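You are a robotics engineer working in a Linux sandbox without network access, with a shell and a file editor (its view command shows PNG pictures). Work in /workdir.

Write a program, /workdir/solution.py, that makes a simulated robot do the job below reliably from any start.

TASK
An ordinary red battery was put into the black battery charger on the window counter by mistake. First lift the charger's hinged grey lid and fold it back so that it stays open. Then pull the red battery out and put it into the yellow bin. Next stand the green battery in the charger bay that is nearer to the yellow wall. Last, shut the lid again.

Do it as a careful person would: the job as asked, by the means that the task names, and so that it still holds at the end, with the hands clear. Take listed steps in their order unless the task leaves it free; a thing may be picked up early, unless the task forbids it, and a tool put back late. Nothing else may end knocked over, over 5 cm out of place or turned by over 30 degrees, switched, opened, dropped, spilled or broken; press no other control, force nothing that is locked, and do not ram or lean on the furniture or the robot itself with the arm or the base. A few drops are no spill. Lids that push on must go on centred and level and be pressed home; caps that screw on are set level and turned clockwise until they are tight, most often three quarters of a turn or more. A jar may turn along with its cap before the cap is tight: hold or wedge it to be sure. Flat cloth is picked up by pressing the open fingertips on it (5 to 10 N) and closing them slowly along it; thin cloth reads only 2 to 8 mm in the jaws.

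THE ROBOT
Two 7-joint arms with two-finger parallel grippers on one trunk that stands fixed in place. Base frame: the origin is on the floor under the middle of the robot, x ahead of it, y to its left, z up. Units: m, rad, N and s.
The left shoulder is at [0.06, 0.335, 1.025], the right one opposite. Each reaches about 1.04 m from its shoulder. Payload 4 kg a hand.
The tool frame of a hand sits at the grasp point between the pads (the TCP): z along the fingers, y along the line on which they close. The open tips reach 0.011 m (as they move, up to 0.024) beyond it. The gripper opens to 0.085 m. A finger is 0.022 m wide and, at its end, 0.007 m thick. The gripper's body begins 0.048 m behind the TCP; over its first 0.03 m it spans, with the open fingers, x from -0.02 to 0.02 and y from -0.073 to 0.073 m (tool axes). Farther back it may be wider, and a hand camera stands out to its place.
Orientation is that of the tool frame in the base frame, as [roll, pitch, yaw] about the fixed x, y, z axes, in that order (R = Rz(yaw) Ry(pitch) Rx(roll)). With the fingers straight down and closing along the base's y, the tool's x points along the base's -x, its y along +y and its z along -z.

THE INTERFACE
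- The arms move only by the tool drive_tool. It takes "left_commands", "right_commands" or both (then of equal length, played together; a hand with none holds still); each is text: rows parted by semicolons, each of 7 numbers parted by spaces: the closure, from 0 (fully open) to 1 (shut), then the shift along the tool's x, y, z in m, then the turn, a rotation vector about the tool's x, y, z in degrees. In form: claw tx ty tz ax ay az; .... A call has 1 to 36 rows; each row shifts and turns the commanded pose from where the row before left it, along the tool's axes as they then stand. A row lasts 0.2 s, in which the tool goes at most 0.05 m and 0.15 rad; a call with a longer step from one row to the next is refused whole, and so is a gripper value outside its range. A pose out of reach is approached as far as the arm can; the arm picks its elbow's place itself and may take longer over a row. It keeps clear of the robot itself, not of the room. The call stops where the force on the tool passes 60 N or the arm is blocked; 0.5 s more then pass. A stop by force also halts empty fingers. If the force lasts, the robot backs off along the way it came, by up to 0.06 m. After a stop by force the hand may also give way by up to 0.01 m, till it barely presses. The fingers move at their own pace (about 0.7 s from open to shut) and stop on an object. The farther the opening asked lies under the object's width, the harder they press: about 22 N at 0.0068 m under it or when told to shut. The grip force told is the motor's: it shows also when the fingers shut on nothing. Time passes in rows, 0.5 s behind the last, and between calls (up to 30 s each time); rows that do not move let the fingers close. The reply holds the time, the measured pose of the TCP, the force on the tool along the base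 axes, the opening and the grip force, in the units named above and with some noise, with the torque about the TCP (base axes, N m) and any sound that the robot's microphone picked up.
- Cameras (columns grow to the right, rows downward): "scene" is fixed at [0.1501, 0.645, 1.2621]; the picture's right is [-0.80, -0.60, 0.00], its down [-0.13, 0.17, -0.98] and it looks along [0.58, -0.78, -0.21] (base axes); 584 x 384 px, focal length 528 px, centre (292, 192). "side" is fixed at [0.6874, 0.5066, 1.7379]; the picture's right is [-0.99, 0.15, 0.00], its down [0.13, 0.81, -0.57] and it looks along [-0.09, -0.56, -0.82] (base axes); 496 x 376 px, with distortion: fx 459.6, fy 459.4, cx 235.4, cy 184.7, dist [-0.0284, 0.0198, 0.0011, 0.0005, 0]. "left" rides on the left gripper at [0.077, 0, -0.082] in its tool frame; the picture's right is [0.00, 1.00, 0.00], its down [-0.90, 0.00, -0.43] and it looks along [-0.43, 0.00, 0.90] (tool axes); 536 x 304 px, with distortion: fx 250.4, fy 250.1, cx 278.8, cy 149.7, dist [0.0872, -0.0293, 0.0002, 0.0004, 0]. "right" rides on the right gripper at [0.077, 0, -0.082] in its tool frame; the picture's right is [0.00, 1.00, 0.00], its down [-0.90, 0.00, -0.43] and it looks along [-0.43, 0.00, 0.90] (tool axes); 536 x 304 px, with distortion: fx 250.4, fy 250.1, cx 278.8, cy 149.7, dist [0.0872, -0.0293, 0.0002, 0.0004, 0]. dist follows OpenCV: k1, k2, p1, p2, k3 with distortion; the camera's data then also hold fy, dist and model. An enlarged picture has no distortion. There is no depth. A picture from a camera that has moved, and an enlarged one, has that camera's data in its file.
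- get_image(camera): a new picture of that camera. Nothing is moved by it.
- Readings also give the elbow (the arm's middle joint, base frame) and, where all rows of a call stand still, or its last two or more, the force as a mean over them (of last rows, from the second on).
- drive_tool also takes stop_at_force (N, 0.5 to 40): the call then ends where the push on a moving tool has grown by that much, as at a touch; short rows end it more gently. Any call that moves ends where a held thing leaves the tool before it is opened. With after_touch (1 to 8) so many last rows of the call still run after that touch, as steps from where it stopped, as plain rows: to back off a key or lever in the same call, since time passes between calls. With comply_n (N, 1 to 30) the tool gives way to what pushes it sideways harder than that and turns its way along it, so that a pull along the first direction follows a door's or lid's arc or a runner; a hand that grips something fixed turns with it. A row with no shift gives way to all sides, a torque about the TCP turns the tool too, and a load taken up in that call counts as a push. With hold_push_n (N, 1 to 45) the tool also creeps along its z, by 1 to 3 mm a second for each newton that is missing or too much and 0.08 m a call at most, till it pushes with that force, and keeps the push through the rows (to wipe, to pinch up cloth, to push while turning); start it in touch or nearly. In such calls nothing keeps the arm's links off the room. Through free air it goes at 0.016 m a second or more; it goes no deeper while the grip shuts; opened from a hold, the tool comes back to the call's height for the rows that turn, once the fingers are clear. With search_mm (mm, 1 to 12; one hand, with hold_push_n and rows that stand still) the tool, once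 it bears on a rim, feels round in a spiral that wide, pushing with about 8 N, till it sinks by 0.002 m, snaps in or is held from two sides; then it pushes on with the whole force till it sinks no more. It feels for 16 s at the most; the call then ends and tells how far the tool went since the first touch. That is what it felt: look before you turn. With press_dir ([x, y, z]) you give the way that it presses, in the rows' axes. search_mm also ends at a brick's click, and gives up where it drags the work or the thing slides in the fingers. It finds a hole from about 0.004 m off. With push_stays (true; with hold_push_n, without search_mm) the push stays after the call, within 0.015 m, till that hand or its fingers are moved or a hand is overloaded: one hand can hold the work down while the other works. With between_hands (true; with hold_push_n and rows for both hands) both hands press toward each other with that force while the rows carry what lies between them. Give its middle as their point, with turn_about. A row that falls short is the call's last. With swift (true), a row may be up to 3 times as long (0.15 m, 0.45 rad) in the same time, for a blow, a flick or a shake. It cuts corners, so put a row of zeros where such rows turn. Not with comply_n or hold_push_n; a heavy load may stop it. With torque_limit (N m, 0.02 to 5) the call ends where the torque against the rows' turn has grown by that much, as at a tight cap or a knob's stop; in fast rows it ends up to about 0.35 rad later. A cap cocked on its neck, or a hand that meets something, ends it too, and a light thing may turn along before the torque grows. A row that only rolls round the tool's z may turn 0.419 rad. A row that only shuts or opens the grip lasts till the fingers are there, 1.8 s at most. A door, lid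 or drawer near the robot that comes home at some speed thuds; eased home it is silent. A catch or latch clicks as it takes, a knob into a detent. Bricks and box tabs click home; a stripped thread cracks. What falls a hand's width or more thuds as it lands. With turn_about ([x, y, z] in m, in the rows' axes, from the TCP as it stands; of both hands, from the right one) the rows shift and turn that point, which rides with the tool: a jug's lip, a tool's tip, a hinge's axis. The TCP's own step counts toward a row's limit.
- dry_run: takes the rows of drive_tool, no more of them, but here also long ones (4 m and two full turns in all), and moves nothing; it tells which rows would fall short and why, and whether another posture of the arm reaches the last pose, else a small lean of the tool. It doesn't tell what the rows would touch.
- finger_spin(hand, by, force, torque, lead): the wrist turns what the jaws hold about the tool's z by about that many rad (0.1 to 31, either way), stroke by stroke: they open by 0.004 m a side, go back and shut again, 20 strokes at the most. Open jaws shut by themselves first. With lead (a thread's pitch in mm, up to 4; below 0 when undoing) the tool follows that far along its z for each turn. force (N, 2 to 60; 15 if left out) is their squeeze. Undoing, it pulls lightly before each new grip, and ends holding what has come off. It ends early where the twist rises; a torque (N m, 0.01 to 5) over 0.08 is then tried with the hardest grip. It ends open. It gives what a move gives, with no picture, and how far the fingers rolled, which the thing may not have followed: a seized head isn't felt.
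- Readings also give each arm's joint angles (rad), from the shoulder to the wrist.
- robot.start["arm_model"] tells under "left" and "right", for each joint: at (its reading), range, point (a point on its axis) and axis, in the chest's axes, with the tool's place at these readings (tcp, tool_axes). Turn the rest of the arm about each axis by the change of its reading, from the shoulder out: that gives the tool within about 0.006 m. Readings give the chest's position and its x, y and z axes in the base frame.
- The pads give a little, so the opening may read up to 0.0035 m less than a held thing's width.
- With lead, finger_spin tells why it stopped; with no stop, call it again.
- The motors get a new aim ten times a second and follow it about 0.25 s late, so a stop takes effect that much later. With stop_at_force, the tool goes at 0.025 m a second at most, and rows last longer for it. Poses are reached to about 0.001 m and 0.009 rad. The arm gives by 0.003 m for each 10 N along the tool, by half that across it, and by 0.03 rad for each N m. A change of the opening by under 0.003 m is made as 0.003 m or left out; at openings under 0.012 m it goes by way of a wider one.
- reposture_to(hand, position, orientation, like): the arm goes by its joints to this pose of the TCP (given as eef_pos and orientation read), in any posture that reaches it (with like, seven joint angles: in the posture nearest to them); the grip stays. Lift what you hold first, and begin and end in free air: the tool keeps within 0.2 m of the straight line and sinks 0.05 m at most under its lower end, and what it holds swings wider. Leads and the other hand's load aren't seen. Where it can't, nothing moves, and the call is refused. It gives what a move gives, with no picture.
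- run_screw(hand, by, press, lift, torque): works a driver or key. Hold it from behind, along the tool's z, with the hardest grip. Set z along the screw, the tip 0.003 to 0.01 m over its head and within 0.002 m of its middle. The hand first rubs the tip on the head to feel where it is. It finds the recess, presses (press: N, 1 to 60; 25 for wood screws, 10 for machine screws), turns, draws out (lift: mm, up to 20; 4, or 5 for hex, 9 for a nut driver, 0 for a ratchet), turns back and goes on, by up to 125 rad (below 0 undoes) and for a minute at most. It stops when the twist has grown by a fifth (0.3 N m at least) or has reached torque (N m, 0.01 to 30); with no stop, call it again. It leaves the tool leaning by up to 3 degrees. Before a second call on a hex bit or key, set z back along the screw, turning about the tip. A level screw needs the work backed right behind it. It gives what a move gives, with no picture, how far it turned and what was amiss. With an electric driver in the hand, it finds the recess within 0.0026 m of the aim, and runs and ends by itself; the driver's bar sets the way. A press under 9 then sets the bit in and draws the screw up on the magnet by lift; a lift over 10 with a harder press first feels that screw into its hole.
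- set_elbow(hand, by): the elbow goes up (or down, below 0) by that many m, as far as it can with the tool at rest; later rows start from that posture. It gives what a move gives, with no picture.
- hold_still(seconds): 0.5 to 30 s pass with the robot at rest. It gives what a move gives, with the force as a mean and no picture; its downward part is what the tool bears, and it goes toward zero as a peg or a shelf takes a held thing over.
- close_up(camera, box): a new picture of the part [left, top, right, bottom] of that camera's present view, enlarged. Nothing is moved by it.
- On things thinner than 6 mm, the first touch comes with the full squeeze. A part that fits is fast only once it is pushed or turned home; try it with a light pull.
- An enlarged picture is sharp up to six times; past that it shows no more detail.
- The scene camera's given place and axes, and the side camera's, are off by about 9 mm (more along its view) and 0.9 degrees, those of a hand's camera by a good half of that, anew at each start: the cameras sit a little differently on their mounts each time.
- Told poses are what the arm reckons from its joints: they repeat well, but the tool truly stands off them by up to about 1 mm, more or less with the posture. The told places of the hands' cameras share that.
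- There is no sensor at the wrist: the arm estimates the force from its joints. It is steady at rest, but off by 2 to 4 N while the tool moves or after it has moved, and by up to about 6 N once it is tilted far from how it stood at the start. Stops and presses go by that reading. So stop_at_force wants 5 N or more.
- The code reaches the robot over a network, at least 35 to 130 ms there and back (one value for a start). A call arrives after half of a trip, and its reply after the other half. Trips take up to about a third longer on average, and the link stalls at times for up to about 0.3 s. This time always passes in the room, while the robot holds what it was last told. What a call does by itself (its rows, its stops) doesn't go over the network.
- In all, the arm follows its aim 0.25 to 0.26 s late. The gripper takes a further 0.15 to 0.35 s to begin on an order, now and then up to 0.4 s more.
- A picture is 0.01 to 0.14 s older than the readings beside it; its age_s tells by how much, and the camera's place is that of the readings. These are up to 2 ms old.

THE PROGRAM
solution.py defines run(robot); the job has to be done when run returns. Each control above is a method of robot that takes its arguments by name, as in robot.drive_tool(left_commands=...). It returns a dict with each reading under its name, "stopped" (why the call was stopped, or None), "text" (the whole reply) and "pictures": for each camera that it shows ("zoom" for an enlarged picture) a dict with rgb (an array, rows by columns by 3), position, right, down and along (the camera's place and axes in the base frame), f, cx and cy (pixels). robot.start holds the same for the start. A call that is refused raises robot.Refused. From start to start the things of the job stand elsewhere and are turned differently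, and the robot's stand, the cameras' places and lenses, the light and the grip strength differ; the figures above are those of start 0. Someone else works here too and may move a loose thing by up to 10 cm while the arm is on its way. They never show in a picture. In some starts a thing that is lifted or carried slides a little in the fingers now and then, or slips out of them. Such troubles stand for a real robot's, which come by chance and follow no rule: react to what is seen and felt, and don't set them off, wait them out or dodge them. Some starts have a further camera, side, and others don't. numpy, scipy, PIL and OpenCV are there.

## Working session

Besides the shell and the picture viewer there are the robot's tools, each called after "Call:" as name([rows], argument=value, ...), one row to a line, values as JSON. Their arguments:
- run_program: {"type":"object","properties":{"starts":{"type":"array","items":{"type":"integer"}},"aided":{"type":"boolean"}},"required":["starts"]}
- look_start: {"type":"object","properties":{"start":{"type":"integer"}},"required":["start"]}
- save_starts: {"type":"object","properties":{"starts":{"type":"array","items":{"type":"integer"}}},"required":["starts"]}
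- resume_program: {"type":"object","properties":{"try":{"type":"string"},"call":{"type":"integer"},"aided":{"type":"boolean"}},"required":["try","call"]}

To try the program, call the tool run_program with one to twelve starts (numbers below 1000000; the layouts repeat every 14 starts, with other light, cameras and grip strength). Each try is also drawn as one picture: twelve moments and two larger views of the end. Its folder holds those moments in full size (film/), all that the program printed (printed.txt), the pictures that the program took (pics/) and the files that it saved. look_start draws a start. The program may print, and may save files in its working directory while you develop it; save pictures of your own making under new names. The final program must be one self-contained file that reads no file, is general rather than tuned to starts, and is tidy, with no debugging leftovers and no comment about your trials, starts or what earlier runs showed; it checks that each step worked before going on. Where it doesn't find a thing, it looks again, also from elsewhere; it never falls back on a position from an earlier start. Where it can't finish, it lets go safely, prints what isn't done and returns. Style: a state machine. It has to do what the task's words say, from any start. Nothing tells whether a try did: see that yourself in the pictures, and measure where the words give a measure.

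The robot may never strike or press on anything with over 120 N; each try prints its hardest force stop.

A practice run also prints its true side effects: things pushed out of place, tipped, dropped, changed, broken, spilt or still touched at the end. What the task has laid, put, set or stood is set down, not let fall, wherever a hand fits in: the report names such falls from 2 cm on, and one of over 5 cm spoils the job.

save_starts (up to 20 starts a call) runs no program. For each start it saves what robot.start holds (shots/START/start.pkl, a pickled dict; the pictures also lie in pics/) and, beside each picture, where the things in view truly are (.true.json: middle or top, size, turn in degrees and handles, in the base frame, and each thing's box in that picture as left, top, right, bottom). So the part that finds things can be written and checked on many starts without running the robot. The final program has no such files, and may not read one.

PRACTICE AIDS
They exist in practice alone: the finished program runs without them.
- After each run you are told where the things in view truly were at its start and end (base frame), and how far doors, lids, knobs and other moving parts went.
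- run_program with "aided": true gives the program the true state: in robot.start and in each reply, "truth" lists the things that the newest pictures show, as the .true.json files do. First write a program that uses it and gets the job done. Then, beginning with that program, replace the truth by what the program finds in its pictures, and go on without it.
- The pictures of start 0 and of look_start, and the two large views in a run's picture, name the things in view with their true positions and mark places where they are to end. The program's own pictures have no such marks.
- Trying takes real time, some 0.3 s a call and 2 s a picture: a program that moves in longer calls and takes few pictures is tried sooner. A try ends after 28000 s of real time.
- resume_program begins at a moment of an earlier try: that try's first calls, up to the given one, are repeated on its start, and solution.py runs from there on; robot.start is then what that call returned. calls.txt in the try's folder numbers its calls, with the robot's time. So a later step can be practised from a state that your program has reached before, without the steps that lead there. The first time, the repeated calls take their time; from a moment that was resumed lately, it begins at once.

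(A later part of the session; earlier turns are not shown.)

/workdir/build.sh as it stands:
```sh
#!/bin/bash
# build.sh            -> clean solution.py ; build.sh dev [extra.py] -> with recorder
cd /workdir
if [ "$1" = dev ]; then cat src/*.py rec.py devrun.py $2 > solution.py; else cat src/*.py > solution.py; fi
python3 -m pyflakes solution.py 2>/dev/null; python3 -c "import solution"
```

```bash
cd /workdir && cat src/f_arm.py; cat rec.py devrun.py s2.sh ed.py
```

```text
# ---------------------------------------------------------------- an arm with its camera

UPPER_ARM, FOREARM, WRIST = 0.4208, 0.3143, 0.3095
REACH, MOST_BEND = 0.72, 112    # from the shoulder to the wrist, and at the wrist
EASY_POSTURE = [0.0, 0.2, 0.0, 1.7, 0.0, 0.8, 0.0]
LOW_ELBOW = 1.12
HOVER = 0.05 * Z
TOUCH = 6.0

Grasp = namedtuple("Grasp", "cost hold pose")


def twist_and_swing(start, end):
    """Split a change of tool axes into a roll about the fingers (rad) and a swing of the fingers."""
    change = Rotation.from_matrix(start.T @ end)
    *_, along, scalar = change.as_quat()
    twist = np.radians(wrap(np.degrees(2 * np.arctan2(along, scalar))))
    return twist, (change * Rotation.from_rotvec(-twist * Z)).as_rotvec()


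def between(start, end, step, extra_roll=0.0):
    """Poses on the way from one pose to another, none more than a row apart."""
    twist, swing = twist_and_swing(start.axes, end.axes)
    twist += extra_roll
    count = int(np.ceil(max(distance(start.place, end.place) / step, np.hypot(twist, np.linalg.norm(swing)) / 0.13, 1)))
    return [Pose(start.place + share * (end.place - start.place),
                 start.axes @ (Rotation.from_rotvec(share * swing) * Rotation.from_rotvec(share * twist * Z)).as_matrix())
            for share in np.arange(1, count + 1) / count]


def by_cost(choices):
    """Those choices whose first entry, the cost, has a limit; the cheapest first."""
    return sorted((choice for choice in choices if np.isfinite(choice[0])), key=lambda choice: choice[0])


def turn_between(a, b):
    return float(np.degrees(Rotation.from_matrix(a.T @ b).magnitude()))


class Arm:
    def __init__(self, robot, side, home):
        self.robot, self.side, self.home, self.reading = robot, side, home, robot.start
        self.shoulder = np.array(robot.start["chest position"]) + [0.06, 0.335 if side == "left" else -0.335, 0]
        self.leftmost = 0.385   # a wrist farther to the left may take the elbow to the wall and what hangs there
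        self.claw, self.mount = 0.0, np.zeros(6)
        self.load = None    # the battery in the fingers, in the tool frame
        self.miss = np.zeros(3)     # from the measured pose to the commanded one, from which rows count
        self.lens = View(robot.start["pictures"][side])
        self.camera = Pose(self.pose.local(self.lens.origin), self.pose.axes.T @ self.lens.axes)

    @property
    def pose(self):
        return Pose(np.array(self.reading[self.side + "_eef_pos"], float),
                    Rotation.from_euler("xyz", self.reading[self.side + "_orientation"]).as_matrix())

    @property
    def opening(self):
        return max(self.reading[self.side + "_opening"], 0.0)

    @property
    def body(self):
        """Points all over the hand and its load, in the tool frame."""
        hand = hand_points(round(self.opening, 2))
        return hand if self.load is None else np.vstack([hand, self.load.points()])

    @property
    def has_lost_load(self):
        return self.load is not None and self.opening < RADIUS

    def is_at(self, pose):
        return distance(self.pose.place, pose.place) < 0.005 and turn_between(self.pose.axes, pose.axes) < 3

    # Moving

    def commands(self, poses):
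        rows = []
        for before, after in zip([self.pose.shifted(self.miss)] + poses, poses):
            spin = Rotation.from_matrix(before.axes.T @ after.axes).as_rotvec(degrees=True)
            rows.append(" ".join(f"{v:.5f}" for v in (self.claw, *before.local(after.place), *spin)))
        return {self.side + "_commands": "; ".join(rows)}

    def drive(self, way, step=None, **options):
        """Drive through the poses of a way, till its end or till the robot stops; gently with a load."""
        poses, step = [self.pose], step or (0.035 if self.load is None else 0.012)
        for goal in way:
            poses += between(poses[-1], goal, step)
        for first in range(1, len(poses), 36):
            rows = poses[first:first + 36]
            self.reading = self.robot.drive_tool(**self.commands(rows), **options)
            miss = rows[-1].place - self.pose.place
            self.miss = 0.7 * miss * (not self.reading["stopped"] and np.linalg.norm(miss) < 0.003)
            check(not self.has_lost_load, "the battery slipped out of the fingers")
            if self.reading["stopped"]:
                return

    def follow(self, way, **options):
        """Drive a way and insist on arriving."""
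        self.drive(way, **options)
        check(self.is_at(way[-1]), f"the {self.side} hand did not get where it was sent")

    def creep(self, goal):
        """Go to a pose and tell whether nothing was in the way; the force reading is rough, so only a second stop counts."""
        self.drive([goal], step=0.004, stop_at_force=TOUCH)
        if self.reading["stopped"]:
            self.drive([goal], step=0.004, stop_at_force=TOUCH)
        return self.is_at(goal)

    def grip(self, opening):
        self.claw = float(np.clip(1 - opening / FULL_OPENING, 0, 1))
        self.drive([self.pose.shifted(self.miss)])

    # Planning

    def to_wrist(self, pose):
        return pose.place - WRIST * pose.axes[:, 2] - self.shoulder

    def overreach(self, pose):
        """By how much, on the level, a pose lies beyond the arm's reach."""
        x, y, z = self.to_wrist(pose)
        return max(np.hypot(x, y) - np.sqrt(max(REACH ** 2 - z ** 2, 0)), 0)

    def overstep(self, pose):
        """By how much a pose has the wrist too far to the left."""
        return max((self.shoulder + self.to_wrist(pose))[1] - self.leftmost, 0)

    def overbends(self, pose):
        """Whether a pose bends the wrist too far, with the elbow up."""
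        line = self.to_wrist(pose)
        span = np.linalg.norm(line)
        slope = np.arcsin(line[2] / span) - np.arccos(min((span ** 2 + FOREARM ** 2 - UPPER_ARM ** 2) / (2 * span * FOREARM), 1))
        return angle_between(np.cos(slope) * unit(line * [1, 1, 0]) + np.sin(slope) * Z, pose.axes[:, 2]) > MOST_BEND

    def reaches(self, pose):
        return not (self.overreach(pose) or self.overstep(pose) or self.overbends(pose))

    def drawn_in(self, pose):
        """A pose brought within reach: by leaning the hand while it is steep, then by coming nearer."""
        outward = unit(self.to_wrist(pose) * [1, 1, 0])
        while (self.overreach(pose) or self.overbends(pose)) and pose.axes[:, 2] @ outward < 0.5:
            pose = Pose(pose.place, turn(np.cross(outward, Z), 1) @ pose.axes)
        pose = pose.shifted(-self.overstep(pose) * Y)
        return pose.shifted(-self.overreach(pose) * unit(self.to_wrist(pose) * [1, 1, 0]))

    def can_follow(self, way):
        poses = way[::-(len(way) // 36 + 1)][::-1]
        return "fall short" not in self.robot.dry_run(**self.commands(poses))["text"]

    def ladder(self, room, pose):
        """Poses that rise from a pose: straight up, or slanting back where that gives more room or reach."""
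        rungs, body = [pose], self.body
        back = -0.01 * unit(self.to_wrist(pose) * [1, 1, 0])
        while rungs[-1].place[2] < self.home.place[2] - 0.01:
            above = [self.drawn_in(rungs[-1].shifted(0.015 * Z + slant)) for slant in (0, back)]
            gaps = [room.gap(rung.world(body)) for rung in above]
            if max(gaps) < min(room.gap(rungs[-1].world(body)), 0.01):
                break
            rungs.append(above[int(gaps[1] > gaps[0])])
        return rungs

    def ways(self, room, goal):
        """The lowest clear ways to a pose, up, across and down: rolling the short way round, then the long one."""
        body, ladders = self.body, (self.ladder(room, self.pose), self.ladder(room, goal))
        twist = twist_and_swing(self.pose.axes, goal.axes)[0]
        for extra_roll in [0.0] + [-2 * np.pi * np.sign(twist)] * int(abs(twist) > 1):
            for height in np.arange(room.level, self.home.place[2] + 0.03, 0.015):
                up, down = (rungs[:max(sum(rung.place[2] <= height for rung in rungs), 1)] for rungs in ladders)
                across = [self.drawn_in(pose) for pose in between(up[-1], down[-1], 0.03, extra_roll)]
                if all(room.is_open(pose.world(body)) for pose in [up[-1]] + across):
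                    yield up[1:] + across + down[::-1][1:]
                    break

    def way_to(self, room, path):
        """A clear way to the start of a path, such that the arm can follow both; None if there is none."""
        return next((way for way in self.ways(room, path[0]) if self.can_follow(way + path[1:])), None)

    def unwind(self, room):
        """Go to the home pose, but with a load stay over the counter, and go into an easy posture there."""
        place, axes = goal = self.home if self.load is None else self.home.shifted([0.2, -0.15, 0])
        self.drive(self.way_to(room, [goal]) or self.way_to(room, [self.drawn_in(Pose(place, self.pose.axes))])
                   or self.ladder(room, self.pose))
        check(self.pose.place[2] > place[2] - 0.06, f"the {self.side} hand cannot rise")
        self.reading = self.robot.reposture_to(hand=self.side, position=place.tolist(), like=EASY_POSTURE,
                                               orientation=Rotation.from_matrix(axes).as_euler("xyz").tolist())

    def travel(self, room, paths):
        """Go to the start of the first of these paths that the arm can follow to its end; tell which it is."""
        check(paths, f"there is no safe place for the {self.side} hand")
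        if self.reading[self.side + "_elbow"][2] < LOW_ELBOW:
            self.reading = self.robot.set_elbow(hand=self.side, by=0.15)
        for count, unwound in ((3 if self.load is None else 12, False), (12, True)):
            if unwound:
                self.unwind(room)
            for index, path in enumerate(paths[:count]):
                way = self.way_to(room, path)
                if way:
                    self.follow(way)
                    return index
        raise Trouble(f"there is no safe way for the {self.side} hand")

    def go_home(self, room):
        self.travel(room, [[self.home]])

    def grasps(self, room, battery, holds, heading=None):
        """The safe tool poses that have a battery in one of the holds, the best first."""
        easy = aim(45, heading_of(battery.centre - self.shoulder) if heading is None else heading)
        found = []
        for penalty, hold in holds:
            for pose in poses_for(hold, battery):
                if pose.axes[2, 2] < -0.4 and self.reaches(pose.shifted(HOVER)):
                    cost = (penalty + room.risk(pose.world(hand_points(opening_for(hold))))
                            + turn_between(easy, pose.axes) / 60 + 2 * abs(pose.axes[2, 1]))
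                    found.append(Grasp(cost, hold, pose))
        return by_cost(found)

    def drags(self, room, battery, moves):
        """The safe strokes of the shut fingertips on top of a battery for moves with their costs, the best first."""
        hand, starts, strokes = hand_points(0), [], []
        top = np.array([*battery.centre[:2], battery.top])
        for tilt, heading, roll in itertools.product((5, 15, 25, 40, 55), range(-90, 61, 15), range(-90, 91, 45)):
            axes = aim(tilt, heading) @ turn(Z, roll)
            heights = hand @ axes[2]
            lowest = hand[heights < heights.min() + 0.0015].mean(0)
            for along in (0, -0.015, 0.015):
                start = Pose(top + along * battery.axis * [1, 1, 0] - axes @ lowest, axes)
                if self.reaches(start.shifted(HOVER)):
                    cost = 100 * abs(along) + 8 * abs(axes[:, 2] @ np.cross(Z, battery.axis)) + turn_between(axes, aim(30)) / 60
                    starts.append((cost + room.risk(start.world(hand)), start))
        for (cost, start), (toll, move) in itertools.product(by_cost(starts)[:40], moves):
            end = start.shifted(move)
            if self.reaches(end.shifted(HOVER)):
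                risk = max(room.risk(pose.world(hand)) for pose in between(start, end, 0.015))
                strokes.append((cost + toll + risk, [start, end]))
        return [stroke for _, stroke in by_cost(strokes)]

    def viewpoints(self, room, target, tilt, heading, span=0.3, clear_from=0.06):
        """Safe tool poses that show a target from about this tilt and heading, the nearest to them first."""
        sight, body = self.camera.world(span * unit(Z - 0.17 * Y)), self.body
        angles = sorted(itertools.product(range(10, 61, 5), range(-70, 71, 10)),
                        key=lambda angles: np.hypot((angles[0] - tilt) * 1.5, angles[1] - heading))
        poses = (Pose(target - aim(*pair) @ sight, aim(*pair)) for pair in angles)
        return [pose for pose in poses if self.reaches(pose) and room.is_open(pose.world(body))
                and room.in_sight(pose.world(self.camera.place), target, clear_from)]

    # Seeing

    def blind_spots(self):
        """The convex parts that hide the room: the fingers, and the load with some play."""
        parts = finger_parts(self.opening)
        if self.load is not None:
            parts.append(self.load.section(*((along * (LENGTH / 2 + 0.003), RADIUS + 0.003) for along in (-1, 1))))
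        return [self.pose.world(part) for part in parts]

    def picture(self, points=None):
        """A picture from the hand's camera, enlarged round the points if any are given."""
        if points is None:
            return self.robot.get_image(camera=self.side)["pictures"][self.side]
        seen = self.camera.local(self.pose.local(points))
        seen = Rotation.from_rotvec(self.mount[3:]).inv().apply(seen - self.mount[:3])
        pixels = self.lens.centre + self.lens.f * seen[:, :2] / np.maximum(seen[:, 2:], 0.01)
        size = np.array(self.lens.free.shape[::-1])
        half = size / 2 * np.clip((1.15 * np.ptp(pixels, axis=0) / size).max(), 1 / 6, 1)
        middle = np.clip((pixels.min(0) + pixels.max(0)) / 2, half, size - half)
        frame = [int(round(v)) for v in (*(middle - half), *(middle + half))]
        return self.robot.close_up(camera=self.side, box=frame)["pictures"]["zoom"]

    def look(self, points=None, hidden=None):
        view = View(self.picture(points), self.mount)
        view.hide(self.blind_spots() if hidden is None else hidden, 0.013 * view.f)
        return view

    def calibrate(self):
        """Learn how the camera really sits from its view of the pads, against several backgrounds if need be."""
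        for opening, tilt in ((0.04, 0), (0.05, -15), (0.034, 15)):
            self.claw = 1 - opening / FULL_OPENING
            self.follow([Pose(self.home.place, self.home.axes @ turn(Y, tilt))] * 4)
            pads = self.pose.world(box((PAD_SIDE, PAD_SIDE), (-0.036, 0.036), (-0.025, 0.03)))
            mount = find_mount(View(self.picture(pads)), self.pose, self.opening)
            if mount is not None:
                self.mount = mount
                return
        raise Trouble(f"the {self.side} camera does not show the fingers clearly")


# ---- dev recorder
import pickle as _pk
def log(*a):
    with open('log.txt','a') as f: print(*a,file=f)
np.set_printoptions(precision=4,suppress=True,linewidth=220)
class Rec:
    def __init__(s,robot):
        s.r=robot;s.start=robot.start;s.Refused=robot.Refused;s.n=0;s.T={};s.last=robot.start;s.tag='x';s.extra={};s.upd(robot.start)
    def upd(s,r):
        for t in r.get('truth',[]): s.T[t['name']]=t
    def __getattr__(s,name):
        def call(**kw):
            r=getattr(s.r,name)(**kw);s.upd(r)
            if name in('get_image','close_up'):
                s.n+=1;pc=dict(list(r['pictures'].values())[0]);im=pc.pop('rgb');f=f'k{s.n:03d}_{s.tag}'
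                d={k:v for k,v in s.last.items() if k not in('pictures','truth','arm_model','text')};d.update(pic=pc,all=dict(s.T),camera=kw['camera'],seen=[t['name'] for t in r.get('truth',[])],**s.extra)
                cv2.imwrite(f+'.png',im[:,:,::-1]);_pk.dump(d,open(f+'.pkl','wb'))
            elif name=='dry_run': log('   dry',repr(r['text'][:400]))
            else:
                s.last=r;h='right' if 'right_commands' in kw else 'left'
                extra=[l[:200] for l in r['text'].split('\n') if not l.startswith(('left','right','chest','clock'))]
                R=Rotation.from_euler('xyz',r[h+'_orientation']).as_matrix()
                log(f"{r['clock']} {s.tag} {h[0]} {np.array(r[h+'_eef_pos'])} t{angle_between(R[:,2],-Z):.0f} h{heading_of(R[:,2]):.0f} F{r[h+'_force']} o{r[h+'_opening']} g{r[h+'_gripper_force']} q{np.round(r[h+'_joint angles'],1)} e{np.round(r[h+'_elbow'],2)} {name if name!='drive_tool' else ''}",{k:v for k,v in kw.items() if 'commands' not in k} or '',extra or '')
            return r
        return call

# ---- dev harness: tags, truth comparisons
def _wrap(cls,name,after):
    f=getattr(cls,name)
    def g(self,*a,**k):
        try: r=f(self,*a,**k)
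        except Trouble as e: log('!!',name,e);raise
        try: after(self,r,*a)
        except Exception as e: log('devlog',name,repr(e))
        return r
    setattr(cls,name,g)
_N={'red':'battery','green':'rechargeable battery'}
def _T(j,n): return np.array(j.robot.T[n]['centre'])
def _mm(v): return np.round(np.array(v)*1000,1)
def _ch(j,r,*a):
    if j.robot.T: log('   charger',_mm(j.charger.place-_T(j,'battery charger')+[0,0,.044]),round(j.charger.yaw,1),'lid',round(j.charger.lid,1),j.robot.T['battery charger lid']['now'])
    else: log('   charger',j.charger.place,round(j.charger.yaw,1),'lid',round(j.charger.lid,1))
def _bat(j,r,c): log('   battery',c,r and (r.centre,r.axis.round(2)),(_mm(r.centre-_T(j,_N[c])),j.robot.T[_N[c]]['tilt']) if r and j.robot.T else '')
def _hold(j,r):
    b=j.left.load.out_of(j.left.pose);log('   held: foot-bay',_mm(b.foot-j.charger.bay(j.wall_side)),np.degrees(b.axis[:2]).round(1),'hold',_mm(j.left.load.centre),(_mm(b.centre-_T(j,_N[j.held])),j.robot.T[_N[j.held]]['tilt']) if j.robot.T else '')
_wrap(Job,'watch_charger',_ch);_wrap(Job,'recheck_charger',_ch);_wrap(Job,'look_into_bays',_bat);_wrap(Job,'search',_bat);_wrap(Job,'measure_hold',_hold)
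_wrap(Job,'watch_bin',lambda j,r:log('   bin',j.bin.place,round(j.bin.yaw,1),'moved',_mm(r),_mm(j.bin.place-_T(j,'parts bin'))[:2] if j.robot.T else ''))
_wrap(Job,'survey',lambda j,r:(log('   spots',{k:np.round(v,3).tolist() for k,v in j.spots.items()},'decoys',len(j.decoys),'wall',j.wall_side,'level',j.level),_pk.dump((tuple(j.charger),tuple(j.bin),j.clutter.astype('f4')),open(f'map{j.visits[State.SURVEY]}.pkl','wb'))))
_wrap(Job,'take',lambda j,r,c,b,g:log('   grasp cost',[round(x.cost,2) for x in g[:3]],len(g)))
_wrap(Arm,'drive',lambda a,r,way,*_:log('      err',_mm(a.pose.place-way[-1].place),np.degrees(Rotation.from_matrix(a.pose.axes@way[-1].axes.T).as_rotvec()).round(1)))
def _support(name):
    f=globals()[name]
    def g(*a,**k):
        r=f(*a,**k);_S.append(f'{name[4:7]}{r[1]:.2f}');return r
    globals()[name]=g
_S=[];_support('fit_charger');_support('fit_battery')
_log0=log
def log(*a):
    if _S: _log0('      sup',' '.join(_S));_S.clear()
    _log0(*a)
def _state(name):
    f=getattr(Job,name)
    def g(self):
        self.robot.tag=name.replace('_','');log('==',name)
        try: return f(self)
        except Trouble as e: log('!!',name,e);raise
    setattr(Job,name,g)
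for _s in State:
    if _s is not State.END: _state(_s.name.lower())
def run(robot):
    Job(Rec(robot)).run()
#!/bin/bash
# compact story of a run with line numbers
grep -nE "^(== (drag|set_as|give)|!!|   (battery|grasp))|stopped in.*(60|block)" $1/log.txt | grep -v "battery .* None" | sed -E 's/ q\[[^]]*\]//; s/ e\[[^]]*\]//; s/np.float64//g; s/array//g; s/[()]//g; s/  +/ /g; s/ \{.*\} / /' | awk -F: '{k=$0; sub(/^[0-9]+:!! [a-z_]+ /,"",k); if(k!=p) print; p=k}' | cut -c1-${W:-110} | head -${N:-70}
def sub(p,*pairs):
    p='/workdir/src/'+p;s=open(p).read()
    for a,b in pairs:
        assert s.count(a)==1,(p,a,s.count(a));s=s.replace(a,b)
    open(p,'w').write(s)
def cut(p,a,b,new=''):
    p='/workdir/src/'+p;s=open(p).read();i=s.index(a);k=s.index(b,i) if b else len(s);open(p,'w').write(s[:i]+new+s[k:])
```

```bash
cd /workdir && cat src/g_job.py
```

```text
# ---------------------------------------------------------------- the job

WORK_AREA = ((0.45, 1.05), (-0.45, 0.6))
LEFT_HOME = Pose(np.array([0.46, 0.32, 1.22]), aim(50))
RIGHT_HOME = Pose(np.array([0.36, -0.4, 1.22]), aim(20, 100))
RELEASE_OPENING = 0.045
NUDGES = 0.0013 * np.array([(0, 0, 0), (0, 0, 0), (1, 0, 0), (-1, 0, 0), (0, 1, 0), (0, -1, 0)])
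DETOUR = 10.0       # the cost of a hold that means setting the battery aside and taking it again
MOST_VISITS = 12

State = Enum("State", "GET_READY SURVEY OPEN_LID TAKE_RED BIN_RED TAKE_GREEN STAND_GREEN SHUT_LID "
                      "DRAG_OUT SET_ASIDE RECOVER GIVE_UP END")


class Job:
    """Each state is a method that does one step, checks it and names the next state; trouble leads to RECOVER."""

    def __init__(self, robot):
        self.robot = robot
        self.left, self.right = Arm(robot, "left", LEFT_HOME), Arm(robot, "right", RIGHT_HOME)
        self.visits, self.failed = Counter(), None
        self.level = COUNTER_HEIGHT
        self.clutter = self.felt = np.zeros((0, 3))     # points on what was seen to stand in the way, and on what was felt
        self.charger = self.bin = self.wall_side = self.back_wall = self.decoys = None
        self.views, self.spots = [], {}
        self.held = None    # the colour of the battery in the left hand
        self.stuck = None   # a battery that lies where the hand cannot get at it
        self.ready = self.red_in_bin = self.green_in_bay = False

    def run(self):
        state = State.GET_READY
        while state is not State.END:
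            self.visits[state] += 1
            if self.visits[state] > MOST_VISITS:
                state = State.GIVE_UP
            try:
                state = getattr(self, state.name.lower())()
            except (Trouble, self.robot.Refused) as trouble:
                print(f"{state.name}: {trouble}")
                self.failed, state = state, State.END if state is State.GIVE_UP else State.RECOVER

    def due(self):
        """The first step that is still to be done."""
        if self.held:
            return State.BIN_RED if self.held == "red" else State.STAND_GREEN
        if self.green_in_bay:
            return State.SHUT_LID
        if not self.charger.is_open:
            return State.OPEN_LID
        return State.TAKE_GREEN if self.red_in_bin else State.TAKE_RED

    # The states

    def get_ready(self):
        self.right.go_home(self.room())
        self.right.calibrate()
        self.left.unwind(self.room())
        self.left.calibrate()
        self.ready = True
        return State.SURVEY

    def survey(self):
        """Look over the counter from rows of places, other ones each time; once there is a map, also from farther out."""
        offset = np.array([-0.02, 0.035, 0.02]) * (0, 1, -1)[(self.visits[State.SURVEY] - 1) % 3]
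        ys = np.linspace(0.38, -0.12, 6)
        rows = [(0.47, 1.22, 50, ys), (0.58, 1.22, 42, ys[::-1])] + [(0.72, 1.17, 35, ys)] * bool(self.views)
        poses = [self.left.drawn_in(Pose(np.array([x, y, z]) + offset, aim(tilt, 45 * (y - 0.335))))
                 for x, z, tilt, row in rows for y in row]
        poses = [pose for pose in poses if self.room().is_open(pose.world(self.left.body))]
        if not self.held:
            self.left.grip(FULL_OPENING)
        views = []
        for pose in poses:
            self.left.travel(self.room(), [[pose]])
            views.append(self.left.look())

        charger = find_charger(views, self.level, WORK_AREA, 0.01)
        check(charger, "the charger is not to be seen")
        if abs(charger.place[2] - self.level) > 0.006:
            self.level = charger.place[2]
        self.charger = charger._replace(place=np.array([*charger.place[:2], self.level]))
        tub = find_bin(views, self.level, WORK_AREA)
        check(tub, "the yellow bin is not to be seen")
        self.bin = tub
        if not self.wall_side:
            edge = find_side_wall(views, self.charger, self.bin)
            check(edge is not None, "the yellow wall is not to be seen")
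            self.wall_side = 1 if edge > charger.place[1] else -1
            self.left.leftmost = max(self.left.leftmost, edge - 0.08)
        self.back_wall = find_back_wall(views, self.charger)

        reds = colour_spots(views, "red", self.level, WORK_AREA, 12)
        if self.decoys is None:
            self.decoys = [spot for spot in reds if distance(spot, self.charger.place) > 0.1]
        self.spots = {"red": [spot for spot in reds if all(distance(spot, decoy) > 0.03 for decoy in self.decoys)],
                      "green": colour_spots(views, "green", self.level, WORK_AREA, 3)}
        self.views = views
        self.map_clutter(self.charger, self.bin)
        return self.due()

    def open_lid(self):
        self.left.grip(0)
        self.watch_charger()
        if not self.charger.is_open:
            axes = self.approach_lid(lifting_path, 65, 0)
            self.recheck_charger(self.left.look())
            path = lifting_path(self.charger, axes)
            try:
                self.left.follow(path[:1])
                self.left.follow(path[1:2], stop_at_force=10)
                self.left.drive(path[2:-1], stop_at_force=20)
            finally:
                self.left.drive([self.left.pose.shifted(-0.05 * axes[:, 2])])
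            self.watch_charger()
            check(self.charger.is_open, "the lid does not stay open")
        return self.due()

    def take_red(self):
        battery = self.look_into_bays("red")
        if battery is None and self.look_into_bin():
            return self.due()
        battery = battery or self.search("red")
        holds = HIGH_HOLDS if self.charger.bay_of(battery) else HIGH_HOLDS + OTHER_HOLDS
        return self.take("red", battery, self.left.grasps(self.room_round(battery), battery, holds))

    def bin_red(self):
        poses, above = self.poses_in_bin(), (BIN_HEIGHT + 0.03) * Z
        goal = poses[self.left.travel(self.room(), [[pose.shifted(above), pose] for pose in poses])]
        if self.watch_bin() > 0.008:
            return State.BIN_RED
        self.touch_down(goal)
        self.let_go()
        check(self.look_into_bin(), "the red battery does not show in the bin")
        return self.due()

    def take_green(self):
        battery = self.look_into_bays("green") or self.search("green")
        if self.charger.bay_of(battery) == self.wall_side:
            self.green_in_bay = True
            return self.due()
        return self.take("green", battery, self.grasps_for_bay(self.room_round(battery), battery))

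    def drag_out(self):
        """Press the shut fingertips on the battery that is stuck and drag it to where it can be taken."""
        room, battery = self.room_round(self.stuck), self.stuck
        strokes = self.left.drags(room, battery, self.ways_out(room, battery))
        self.left.grip(0)
        paths = [[start.shifted(HOVER), start, end] for start, end in strokes]
        start, end = strokes[self.left.travel(self.room(extra=[battery.points()]), paths)]
        self.touch_down(start)
        pressed = self.left.pose.shifted(-0.0015 * Z)
        check(pressed.place[2] > start.place[2] - 0.007, "the fingertips missed the battery")
        self.left.drive([pressed])
        self.left.drive([pressed.shifted(end.place - start.place)], step=0.005, stop_at_force=15)
        self.left.drive([self.left.pose.shifted(HOVER)], step=0.005)
        return State.SURVEY

    def set_aside(self):
        """Put the battery down where it can be taken again in a better hold."""
        room = self.room()
        poses = self.settings(room, self.handy_rests(), self.left.load)
        goal = poses[self.left.travel(room, [[pose.shifted(HOVER), pose] for pose in poses])]
        self.touch_down(goal)
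        self.let_go()
        return State.SURVEY

    def stand_green(self):
        if not self.seatings(self.left.load):
            return State.SET_ASIDE
        self.watch_charger(0.22)
        check(self.charger.is_open, "the lid is not open")
        seat, grasps = self.charger.seat(self.wall_side), self.seatings(self.left.load)
        room, above = self.room(), (BAY_DEPTH + 0.01) * Z
        self.right.travel(room, [[Pose(seat.foot + [-0.1, -0.24, height], aim(70, 65))] for height in (0.17, 0.2)])
        self.left.travel(room, [[grasp.pose.shifted(above), grasp.pose] for grasp in grasps])
        for nudge in NUDGES:
            goal = self.line_up(above, nudge)
            if goal is None:
                self.right.go_home(room)
                return State.SET_ASIDE
            self.left.follow([goal.shifted(above)], step=0.01)
            self.left.drive([goal.shifted(-0.0035 * Z)], step=0.0012, stop_at_force=TOUCH)
            if self.left.pose.place[2] < goal.place[2] + 0.005:
                break
            self.left.follow([goal.shifted(above)], step=0.008)
        else:
            raise Trouble("the green battery does not go into the bay")
        self.let_go()
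        self.right.go_home(room)
        self.green_in_bay = self.charger.bay_of(self.look_into_bays("green")) == self.wall_side
        check(self.green_in_bay, "the green battery does not show in its bay")
        return self.due()

    def shut_lid(self):
        self.left.grip(0)
        self.watch_charger()
        if self.charger.is_shut:
            self.left.go_home(self.room())
            print("Done: the red battery is in the bin, the green one in the charger, and the lid is shut.")
            return State.END
        path = shutting_path(self.charger, self.approach_lid(shutting_path, 62, -12))
        self.left.follow(path[1:-1], stop_at_force=20)
        self.left.drive(path[-1:], step=0.001, stop_at_force=TOUCH)
        self.left.follow([self.left.pose.shifted(0.02 * Z)])
        self.charger = self.charger._replace(lid=0.0)
        return State.SHUT_LID

    def recover(self):
        """Get both hands into the open; a survey then tells how things stand."""
        if self.left.has_lost_load:
            self.left.load = self.held = None
        self.right.go_home(self.room())
        if self.held and self.failed is not State.SET_ASIDE:
            return State.SET_ASIDE
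        self.left.unwind(self.room())
        return State.SURVEY if self.ready else State.GET_READY

    def give_up(self):
        steps = {"put the red battery into the bin": self.red_in_bin, "stand the green battery in its bay": self.green_in_bay,
                 "shut the lid": False}
        print("Not done: " + "; ".join(step for step, done in steps.items() if not done) + ".")
        if self.held and not self.left.has_lost_load:
            self.set_aside()
        self.left.load = self.held = None
        self.right.go_home(self.room())
        self.left.go_home(self.room())
        return State.END

    # What stands where

    def room(self, bay_height=LENGTH, extra=()):
        """The map with all that is known; bay_height is how high the bays are taken to be filled, None for no charger."""
        solids = list(extra) + (self.bin.walls() if self.bin else [])
        if self.charger and bay_height is not None:
            solids += self.charger.solids(bay_height)
        return Room(self.level, np.vstack([self.clutter, self.felt]), solids)

    def map_clutter(self, *known):
        """Map what the survey's pictures show, leaving out the things whose shapes and places are known."""
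        for view in self.views:
            view.hide([thing.points() for thing in known])
        wall = grid(self.back_wall + np.arange(0, 0.1, 0.01), np.arange(-0.9, 0.9, 0.01), [self.level + 0.5])
        self.clutter = np.vstack([point_cloud(self.views, self.level), wall])

    def room_round(self, battery):
        """The map without a battery that is to be taken."""
        if self.charger.bay_of(battery):
            return self.room(0)
        self.map_clutter(battery)
        return self.room(BAY_DEPTH)

    def watch_charger(self, span=0.3):
        """Go and see, from so far off, exactly where the charger and its lid stand."""
        room, middle = self.room(), self.charger.place + 0.075 * Z
        self.left.travel(room, [[pose] for pose in self.left.viewpoints(room, middle, 55, 0, span, 0.15)])
        view = self.left.look(np.vstack([self.charger._replace(lid=lid).points() for lid in (0, LID_OPEN)]))
        place = np.array([*self.charger.place[:2], self.level])
        found = track_charger([view], [place], [self.charger.yaw], np.linspace(0, LID_OPEN, 9), (0.012, 0.012))
        check(found, "the charger is not where it was")
        self.charger = found

    def recheck_charger(self, view):
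        found, support = fit_charger([view], self.charger._replace(place=np.array([*self.charger.place[:2], self.level])))
        check(support > 0.55 and distance(found.place, self.charger.place) < 0.008, "the charger is not where it was")
        self.charger = found

    def look_at(self, place, top):
        """A close picture of a place, without the parts of the bin and the charger that rise above top and may hide it."""
        view = self.left.look(place + box(*[(-0.033, 0.033)] * 3))
        view.hide([np.maximum(solid, (-np.inf, -np.inf, top)) for solid in self.bin.walls() + self.charger.solids(0)
                   if solid[:, 2].max() > top])
        return view

    def drift_of(self, battery):
        """Make sure that a battery is still about where it was; tell how far off it is, on the level."""
        found = refind_battery(self.look_at(battery.centre, battery.top), battery)
        check(found, "the battery is not where it was")
        return (found.centre - battery.centre) * [1, 1, 0]

    def watch_bin(self):
        """See where the bin stands; tell how far that is from where it was thought to be."""
        area = [(middle - 0.13, middle + 0.13) for middle in self.bin.place[:2]]
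        before, found = self.bin, find_bin([self.left.look()], self.level, area)
        check(found, "the bin is not where it was")
        self.bin = found
        return distance(before.place, found.place) + 0.1 * abs(np.sin(np.radians(before.yaw - found.yaw)))

    def look_into_bays(self, colour):
        """The battery of this colour if it stands in one of the bays, else None."""
        self.watch_charger()
        check(self.charger.is_open, "the lid is not open")
        view = self.left.look(np.vstack([self.charger.seat(side).points() for side in (-1, 1)]))
        found = (find_seated([view], colour, self.charger, side) for side in (self.wall_side, -self.wall_side))
        return next(filter(None, found), None)

    def look_into_bin(self):
        """Whether the red battery shows in the bin, from straight above or, as an upright one does, at a slant."""
        room, floor = self.room(), self.bin.place + 0.02 * Z
        self.left.grip(FULL_OPENING)
        for tilt, heading in ((20, -30), (45, -60), (45, 20)):
            self.left.travel(room, [[pose] for pose in self.left.viewpoints(room, floor, tilt, heading, 0.33, 0.15)])
            self.red_in_bin = shows_red_inside(self.left.look(self.bin.points()), self.bin)
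            if self.red_in_bin:
                break
        return self.red_in_bin

    def search(self, colour):
        """Look closely from three sides at the places where the survey saw the colour, till one holds the battery."""
        room = self.room()
        for spot in self.spots[colour][:4]:
            views = []
            for heading in (40, 0, -40):
                poses = [pose for pose in self.left.viewpoints(room, spot, 50, heading) if
                         all(distance(pose.world(self.left.camera.place), view.origin) > 0.07 for view in views)]
                if poses:
                    self.left.travel(room, [[pose] for pose in poses])
                    views.append(self.look_at(spot, spot[2] + 0.03))
            battery = find_battery(views, colour, spot, self.level)
            if battery:
                return battery
        raise Trouble(f"the {colour} battery is not to be seen")

    # Handling

    def approach_lid(self, make_path, tilt, heading):
        """Go to the start of the best path for working the lid; return the tool's axes for it."""
        room, body, choices = self.room(None), self.left.body, []
        for lean, swing in itertools.product((0, 4, -4), (0, -12, 12, -24, 24)):
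            path = make_path(self.charger, aim(tilt + lean, self.charger.yaw + heading + swing))
            cost = max(room.risk(pose.world(body)) for pose in path) + abs(lean) / 10 + abs(swing) / 30
            if all(map(self.left.reaches, path)):
                choices.append((cost, path))
        paths = [path for _, path in by_cost(choices)]
        return paths[self.left.travel(self.room(), paths)][0].axes

    def take(self, colour, battery, grasps):
        """Take a battery with the best of the grasps, or have it dragged out if none is clear; name the next state."""
        clear = [grasp for grasp in grasps if grasp.cost < Room.GRAZING]
        if not clear and not self.charger.bay_of(battery) and not (grasps and self.failed is State.DRAG_OUT):
            self.stuck = battery
            return State.DRAG_OUT
        check(grasps, f"the hand cannot get at the {colour} battery")
        opening = opening_for(grasps[0].hold)
        grasps = [grasp for grasp in clear or grasps if opening_for(grasp.hold) == opening]
        self.left.grip(opening)
        paths = [[grasp.pose.shifted(HOVER), grasp.pose] for grasp in grasps]
        _, hold, goal = grasps[self.left.travel(self.room(extra=[battery.points()]), paths)]
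        goal = goal.shifted(self.drift_of(battery))
        self.left.follow([goal.shifted(HOVER)])
        if not self.left.creep(goal):
            tips = self.left.pose.world(self.left.body)
            self.felt = np.vstack([self.felt, tips[tips[:, 2] < tips[:, 2].min() + 0.005]])
            raise Trouble(f"the fingers met something on their way to the {colour} battery")
        self.drift_of(hold.out_of(goal))
        self.left.grip(0)
        if abs(self.left.opening - (2 * RADIUS if opening == OPEN_ACROSS else LENGTH)) > 0.005:
            self.left.grip(opening)
            raise Trouble(f"the fingers did not close on the {colour} battery")
        self.left.load, self.held, self.felt = hold, colour, self.felt[:0]
        self.left.follow([goal.shifted(HOVER)], step=0.008)
        return self.due()

    def ways_out(self, room, battery):
        """For each direction, the cheapest free move along the counter that brings a battery to a clear grasp.

        Crosswise it tends to roll out from under the fingertips after a short way, so that is a last resort.
        """
        moves = []
        for swing in np.arange(0, 360, 22.5):
            way, options = turn(Z, heading_of(battery.axis) + swing) @ X, []
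            for length in np.arange(0.03, 0.16, 0.015):
                moved = Battery(battery.centre + length * way, battery.axis)
                core = moved.section(*((along, 0) for along in (-0.015, 0, 0.015)))
                if room.gap(core) < 0.008 or moved.centre[0] < self.bin.place[0]:
                    break
                options += [(grasp.cost + 60 * length + 40 * np.sin(np.radians(swing)) ** 8, length * way)
                            for grasp in self.left.grasps(room, moved, HIGH_HOLDS + OTHER_HOLDS)[:1] if grasp.cost < room.GRAZING]
            moves += by_cost(options)[:1]
        return moves

    def poses_in_bin(self):
        """The safe tool poses at which the held battery touches the bin's floor, the best first."""
        room, load, choices = self.room(), self.left.load.points(), []
        hand = hand_points(max(RELEASE_OPENING, round(self.left.opening + 0.02, 2)))
        for tilt, heading in itertools.product(range(5, 46, 10), range(-90, 61, 15)):
            axes = aim(tilt, heading)
            lowest = (load @ axes[2]).min()
            if (hand @ axes[2]).min() < lowest + 0.003:
                continue
            options = []
            for spot in grid((-0.02, 0, 0.02), np.linspace(-0.05, 0.05, 5), [BIN_FLOOR]):
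                pose = Pose(self.bin.pose.world(spot) - axes @ self.left.load.centre * [1, 1, 0] - lowest * Z, axes)
                if self.left.reaches(pose.shifted((BIN_HEIGHT + 0.03) * Z)):
                    options.append((room.risk(pose.world(np.vstack([hand, load]))) + 3 * np.linalg.norm(spot)
                                    + turn_between(axes, aim(30, -30)) / 90, pose))
            choices += by_cost(options)[:1]
        return [pose for _, pose in by_cost(choices)]

    def seatings(self, hold):
        """The safe grasps that have a battery in this hold while it stands in its bay, the best first."""
        grasps = self.left.grasps(self.room(0), self.charger.seat(self.wall_side), [(0, hold)], -10)
        return [grasp for grasp in grasps if 25 < angle_between(grasp.pose.axes[:, 2], -Z) < 70]

    def grasps_for_bay(self, room, battery):
        """The best grasps that lead to the bay, at once or by way of setting the battery aside."""
        rests, holds = self.handy_rests(), HIGH_HOLDS + [(cost + DETOUR, hold) for cost, hold in OTHER_HOLDS]
        grasps = (grasp for grasp in self.left.grasps(room, battery, holds)
                  if self.seatings(grasp.hold) or self.settings(room, rests, grasp.hold))
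        return list(itertools.islice(grasps, 4))

    def handy_rests(self):
        """Where to let go of a battery on free parts of the counter so that it can be taken for the bay, with the costs."""
        room, (x, y, _) = self.room(), self.charger.place
        places = grid(np.arange(self.bin.place[0] + 0.03, x, 0.01), y + np.arange(-0.25, 0.25, 0.01), [self.level])
        places = np.array([place for place in places if not self.bin.holds(place)])
        rests = [(grasp.cost, rest) for place in room.free_places(places, 4) for rest in resting_poses(place)
                 for grasp in self.left.grasps(room, rest, HIGH_HOLDS)[:1] if grasp.cost < room.GRAZING]
        return [(cost + toll, pose) for cost, rest in rests for toll, pose in release_poses(rest)]

    def settings(self, room, rests, hold):
        """The safe tool poses that bring a battery in this hold to one of the rests, the best first."""
        choices = [(cost + grasp.cost, grasp.pose) for cost, rest in rests
                   for grasp in self.left.grasps(room, rest, [(0, hold)])[:1]]
        return [pose for cost, pose in by_cost(choices) if cost < room.GRAZING]

    def touch_down(self, goal):
        """Lower the hand till it or its load touches, which is to be near the goal."""
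        if self.left.creep(goal.shifted(0.012 * Z)):
            self.left.drive([goal.shifted(-0.008 * Z)], step=0.0015, stop_at_force=TOUCH)
        check(self.left.pose.place[2] < goal.place[2] + 0.011, "the hand met something too early")

    def let_go(self):
        self.left.load = self.held = None
        self.left.grip(max(RELEASE_OPENING, self.left.opening + 0.02))
        self.left.follow([self.left.pose.shifted(HOVER)], step=0.01)

    def measure_hold(self):
        """See with both cameras how the battery lies in the fingers and where the charger stands."""
        tool, left = self.left.pose, self.left
        self.recheck_charger(left.look())
        around = left.load.out_of(tool).centre + box(*[(-0.032, 0.032)] * 3)
        front = left.look(around, [tool.world(part) for part in finger_parts(left.opening)])
        side = self.right.look(around, [])
        check(align_on_finger(side, tool, left.opening), "the right camera does not show the left hand's finger")
        hold = find_held(front, side, tool, left.load, self.held)
        check(hold, "the battery does not show clearly in the fingers")
        left.load = hold

    def line_up(self, above, nudge):
        """Bring the battery upright over its bay; return the tool's pose for seating it, None if the hold won't do."""
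        for _ in range(4):
            self.measure_hold()
            tool, seat = self.left.pose, self.charger.seat(self.wall_side)
            axis = tool.axes @ self.left.load.axis
            axes = Rotation.align_vectors([Z], [axis])[0].as_matrix() @ tool.axes
            goal = Pose(seat.centre + nudge - axes @ self.left.load.centre, axes)
            tips = goal.world(np.vstack(finger_parts(self.left.opening)))[:, 2].min()
            short = max(seat.foot[2] + BAY_DEPTH + 0.002 - tips, 0)
            if short > 0.008 or not 20 < angle_between(axes[:, 2], -Z) < 75 or not self.left.reaches(goal.shifted(above)):
                return None
            if distance(tool.place, goal.place + above) < 0.004 and angle_between(axis, Z) < 2:
                break
            self.left.follow([goal.shifted(above)], step=0.01)
        return goal.shifted(short * Z)


def run(robot):
    Job(robot).run()
```

```bash
cd /workdir && ls runs/017_start49 | head -20; ls runs/017_start49 | wc -l; grep -n "charger \[" runs/017_start49/log.txt | head -20; cat devlib.py | head -60; cat t40.py
```

```text
calls.txt
film.png
k001_getready.pkl
k001_getready.png
k002_getready.pkl
k002_getready.png
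k003_survey.pkl
k003_survey.png
k004_survey.pkl
k004_survey.png
k005_survey.pkl
k005_survey.png
k006_survey.pkl
k006_survey.png
k007_survey.pkl
k007_survey.png
k008_survey.pkl
k008_survey.png
k009_survey.pkl
k009_survey.png
1116
62:   charger [-0.4 -0.4 -0.2] 0.2 lid -0.3 -0.0
67:   charger [-0.6  0.5 -1.8] 0.2 lid -0.1 -0.0
80:   charger [-0.1  0.  -0. ] 0.3 lid 97.6 98.4
86:   charger [-0.7  0.   0. ] 0.4 lid 97.7 98.4
178:   charger [-8.  -0.  -0.2] 0.4 lid 105.8 98.4
261:   charger [-1.7  0.  -0.2] 0.4 lid 99.2 98.4
357:   charger [-0.8 -0.1 -0.2] 0.4 lid 97.9 98.4
370:   charger [-1.   0.  -0.1] 0.5 lid 98.8 98.4
464:   charger [-0.8 -0.2  0. ] 0.5 lid 98.2 98.4
572:   charger [-0.6 -0.3 -0.2] 0.6 lid 97.4 98.4
649:   charger [-1.1 -0.5 -0.1] 0.6 lid 98.8 98.4
742:   charger [-1.2 -0.3 -0.1] 0.6 lid 98.5 98.4
829:   charger [-0.2 -0.1 -0.1] 0.5 lid 98.2 98.4
916:   charger [-0.8 -0.3 -0.2] 0.6 lid 98.1 98.4
993:   charger [-1.1 -0.3 -0.1] 0.6 lid 98.9 98.4
1079:   charger [-0.3 -0.3 -0.1] 0.6 lid 97.1 98.4
1156:   charger [-1.3 -0.1 -0.2] 0.6 lid 99.0 98.4
1242:   charger [-0.6 -0.5 -0.1] 0.6 lid 98.1 98.4
1319:   charger [-0.6 -0.2 -0.1] 0.5 lid 98.0 98.4
1396:   charger [-1.2 -0.3 -0.1] 0.6 lid 98.8 98.4
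import numpy as np, cv2, pickle
from scipy.spatial.transform import Rotation as Rot
np.set_printoptions(precision=4,suppress=True,linewidth=200)
def log(*a):
    with open('log.txt','a') as f: print(*a,file=f)
UP=np.array([0,0,1.])
def aim(tilt,head=0,roll=0):
    t=np.radians(tilt)
    z=np.array([np.sin(t),0,-np.cos(t)]);x=np.array([np.cos(t),0,np.sin(t)])
    R=np.column_stack([x,np.cross(z,x),z])
    return Rot.from_euler('z',head,degrees=True).as_matrix()@R@Rot.from_euler('z',roll,degrees=True).as_matrix()
class Arm:
    def __init__(s,robot,h):
        s.robot=robot;s.h=h;s.r=robot.start;s.claw=0
    @property
    def p(s): return np.array(s.r[s.h+'_eef_pos'])
    @property
    def R(s): return Rot.from_euler('xyz',s.r[s.h+'_orientation']).as_matrix()
    def rows(s,way,step):
        p0,R0=s.p,s.R;rows=[]
        for p,R in way:
            rv=Rot.from_matrix(R0.T@R).as_rotvec()
            n=int(max(1,np.ceil(np.linalg.norm(p-p0)/step),np.ceil(np.linalg.norm(rv)/.14)))
            Rk=R0
            for k in range(n):
                rows.append([s.claw,*(Rk.T@(p-p0)/n),*np.degrees(rv/n)])
                Rk=Rk@Rot.from_rotvec(rv/n).as_matrix()
            p0,R0=p,R
        return rows
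    def play(s,rows,**kw):
        for i in range(0,len(rows),36):
            s.r=s.robot.drive_tool(**{s.h+'_commands':'; '.join(' '.join(f'{v:.5f}' for v in r) for r in rows[i:i+36])},**kw)
            if s.r['stopped']: break
    def say(s,tag,p=None,R=None):
        r=s.r;h=s.h
        e='' if p is None else f"err {np.round((s.p-p)*1000,1)} {np.round(np.degrees(Rot.from_matrix(R.T@s.R).as_rotvec()),1)}"
        extra=[l for l in r['text'].split('\n') if not l.startswith(('left_','right_','chest','clock','left joints','right joints'))]
        log(f"{r['clock']} {tag} {s.p} {e} F{r[h+'_force']} T{r[h+'_ft_torque']} o {r[h+'_opening']} g {r[h+'_gripper_force']} q{np.round(r[h+' joint angles'.replace(' ','_',1)],2)} {extra}")
    def path(s,way,tag='',step=.04,**kw):
        s.play(s.rows(way,step),**kw);s.say(tag,*way[-1])
    def go(s,p,R=None,tag='',**kw):
        s.path([(np.array(p,float),s.R if R is None else R)],tag,**kw)
    def grip(s,w,tag='grip'):
        s.claw=float(np.clip(1-w/.085,0,1));s.play([[s.claw,0,0,0,0,0,0]]);s.say(tag)
    def look(s,cam=None):
        r=s.robot.get_image(camera=cam or s.h);return r
from t27 import *
def groups(r,tag):
    out=[]
    for f in files(r,tag):
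        n=int(os.path.basename(f)[1:4])
        if out and n==last+1 and len(out[-1])<18: out[-1].append(f)
        else: out.append([f])
        last=n
    return out
def job2(r,k):
    fs=groups(r,'survey')[k-1];m=mount2(r);j=Job(Fake);j.views=[vload(f,m) for f in fs]
    c,b,cl=pickle.load(open(f'{r}/map{k}.pkl','rb'));j.charger=Charger(*c);j.bin=Bin(*b);j.wall_side=1;j.back_wall=find_back_wall(j.views,j.charger)
    for v in j.views: v.hide([j.charger.points(),j.bin.points()])
    j.clutter=cl;j.left.reading=dict(Fake.start);j.fs=fs;return j
if __name__=='__main__':
    ims=[];r='runs/015_start42';print([len(g) for g in groups(r,'survey')])
    for k,c,a in((3,[.6614,.1197],[.27,-.96]),(4,[.646,.0941],[.26,-.96]),(11,[.7402,.1757],[-.99,.15]),(12,[.7154,.1909],[-.99,.15]),(17,[.7917,.1831],[.83,.55]),(19,[.6669,.1297],[-1,0])):
        report(job2(r,k),Battery(np.array([*c,.893]),unit(np.array([*a,0]))),ims)
    tile(ims,3)
```

```bash
cd /workdir && ./build.sh dev && echo built
```

```text
built
```

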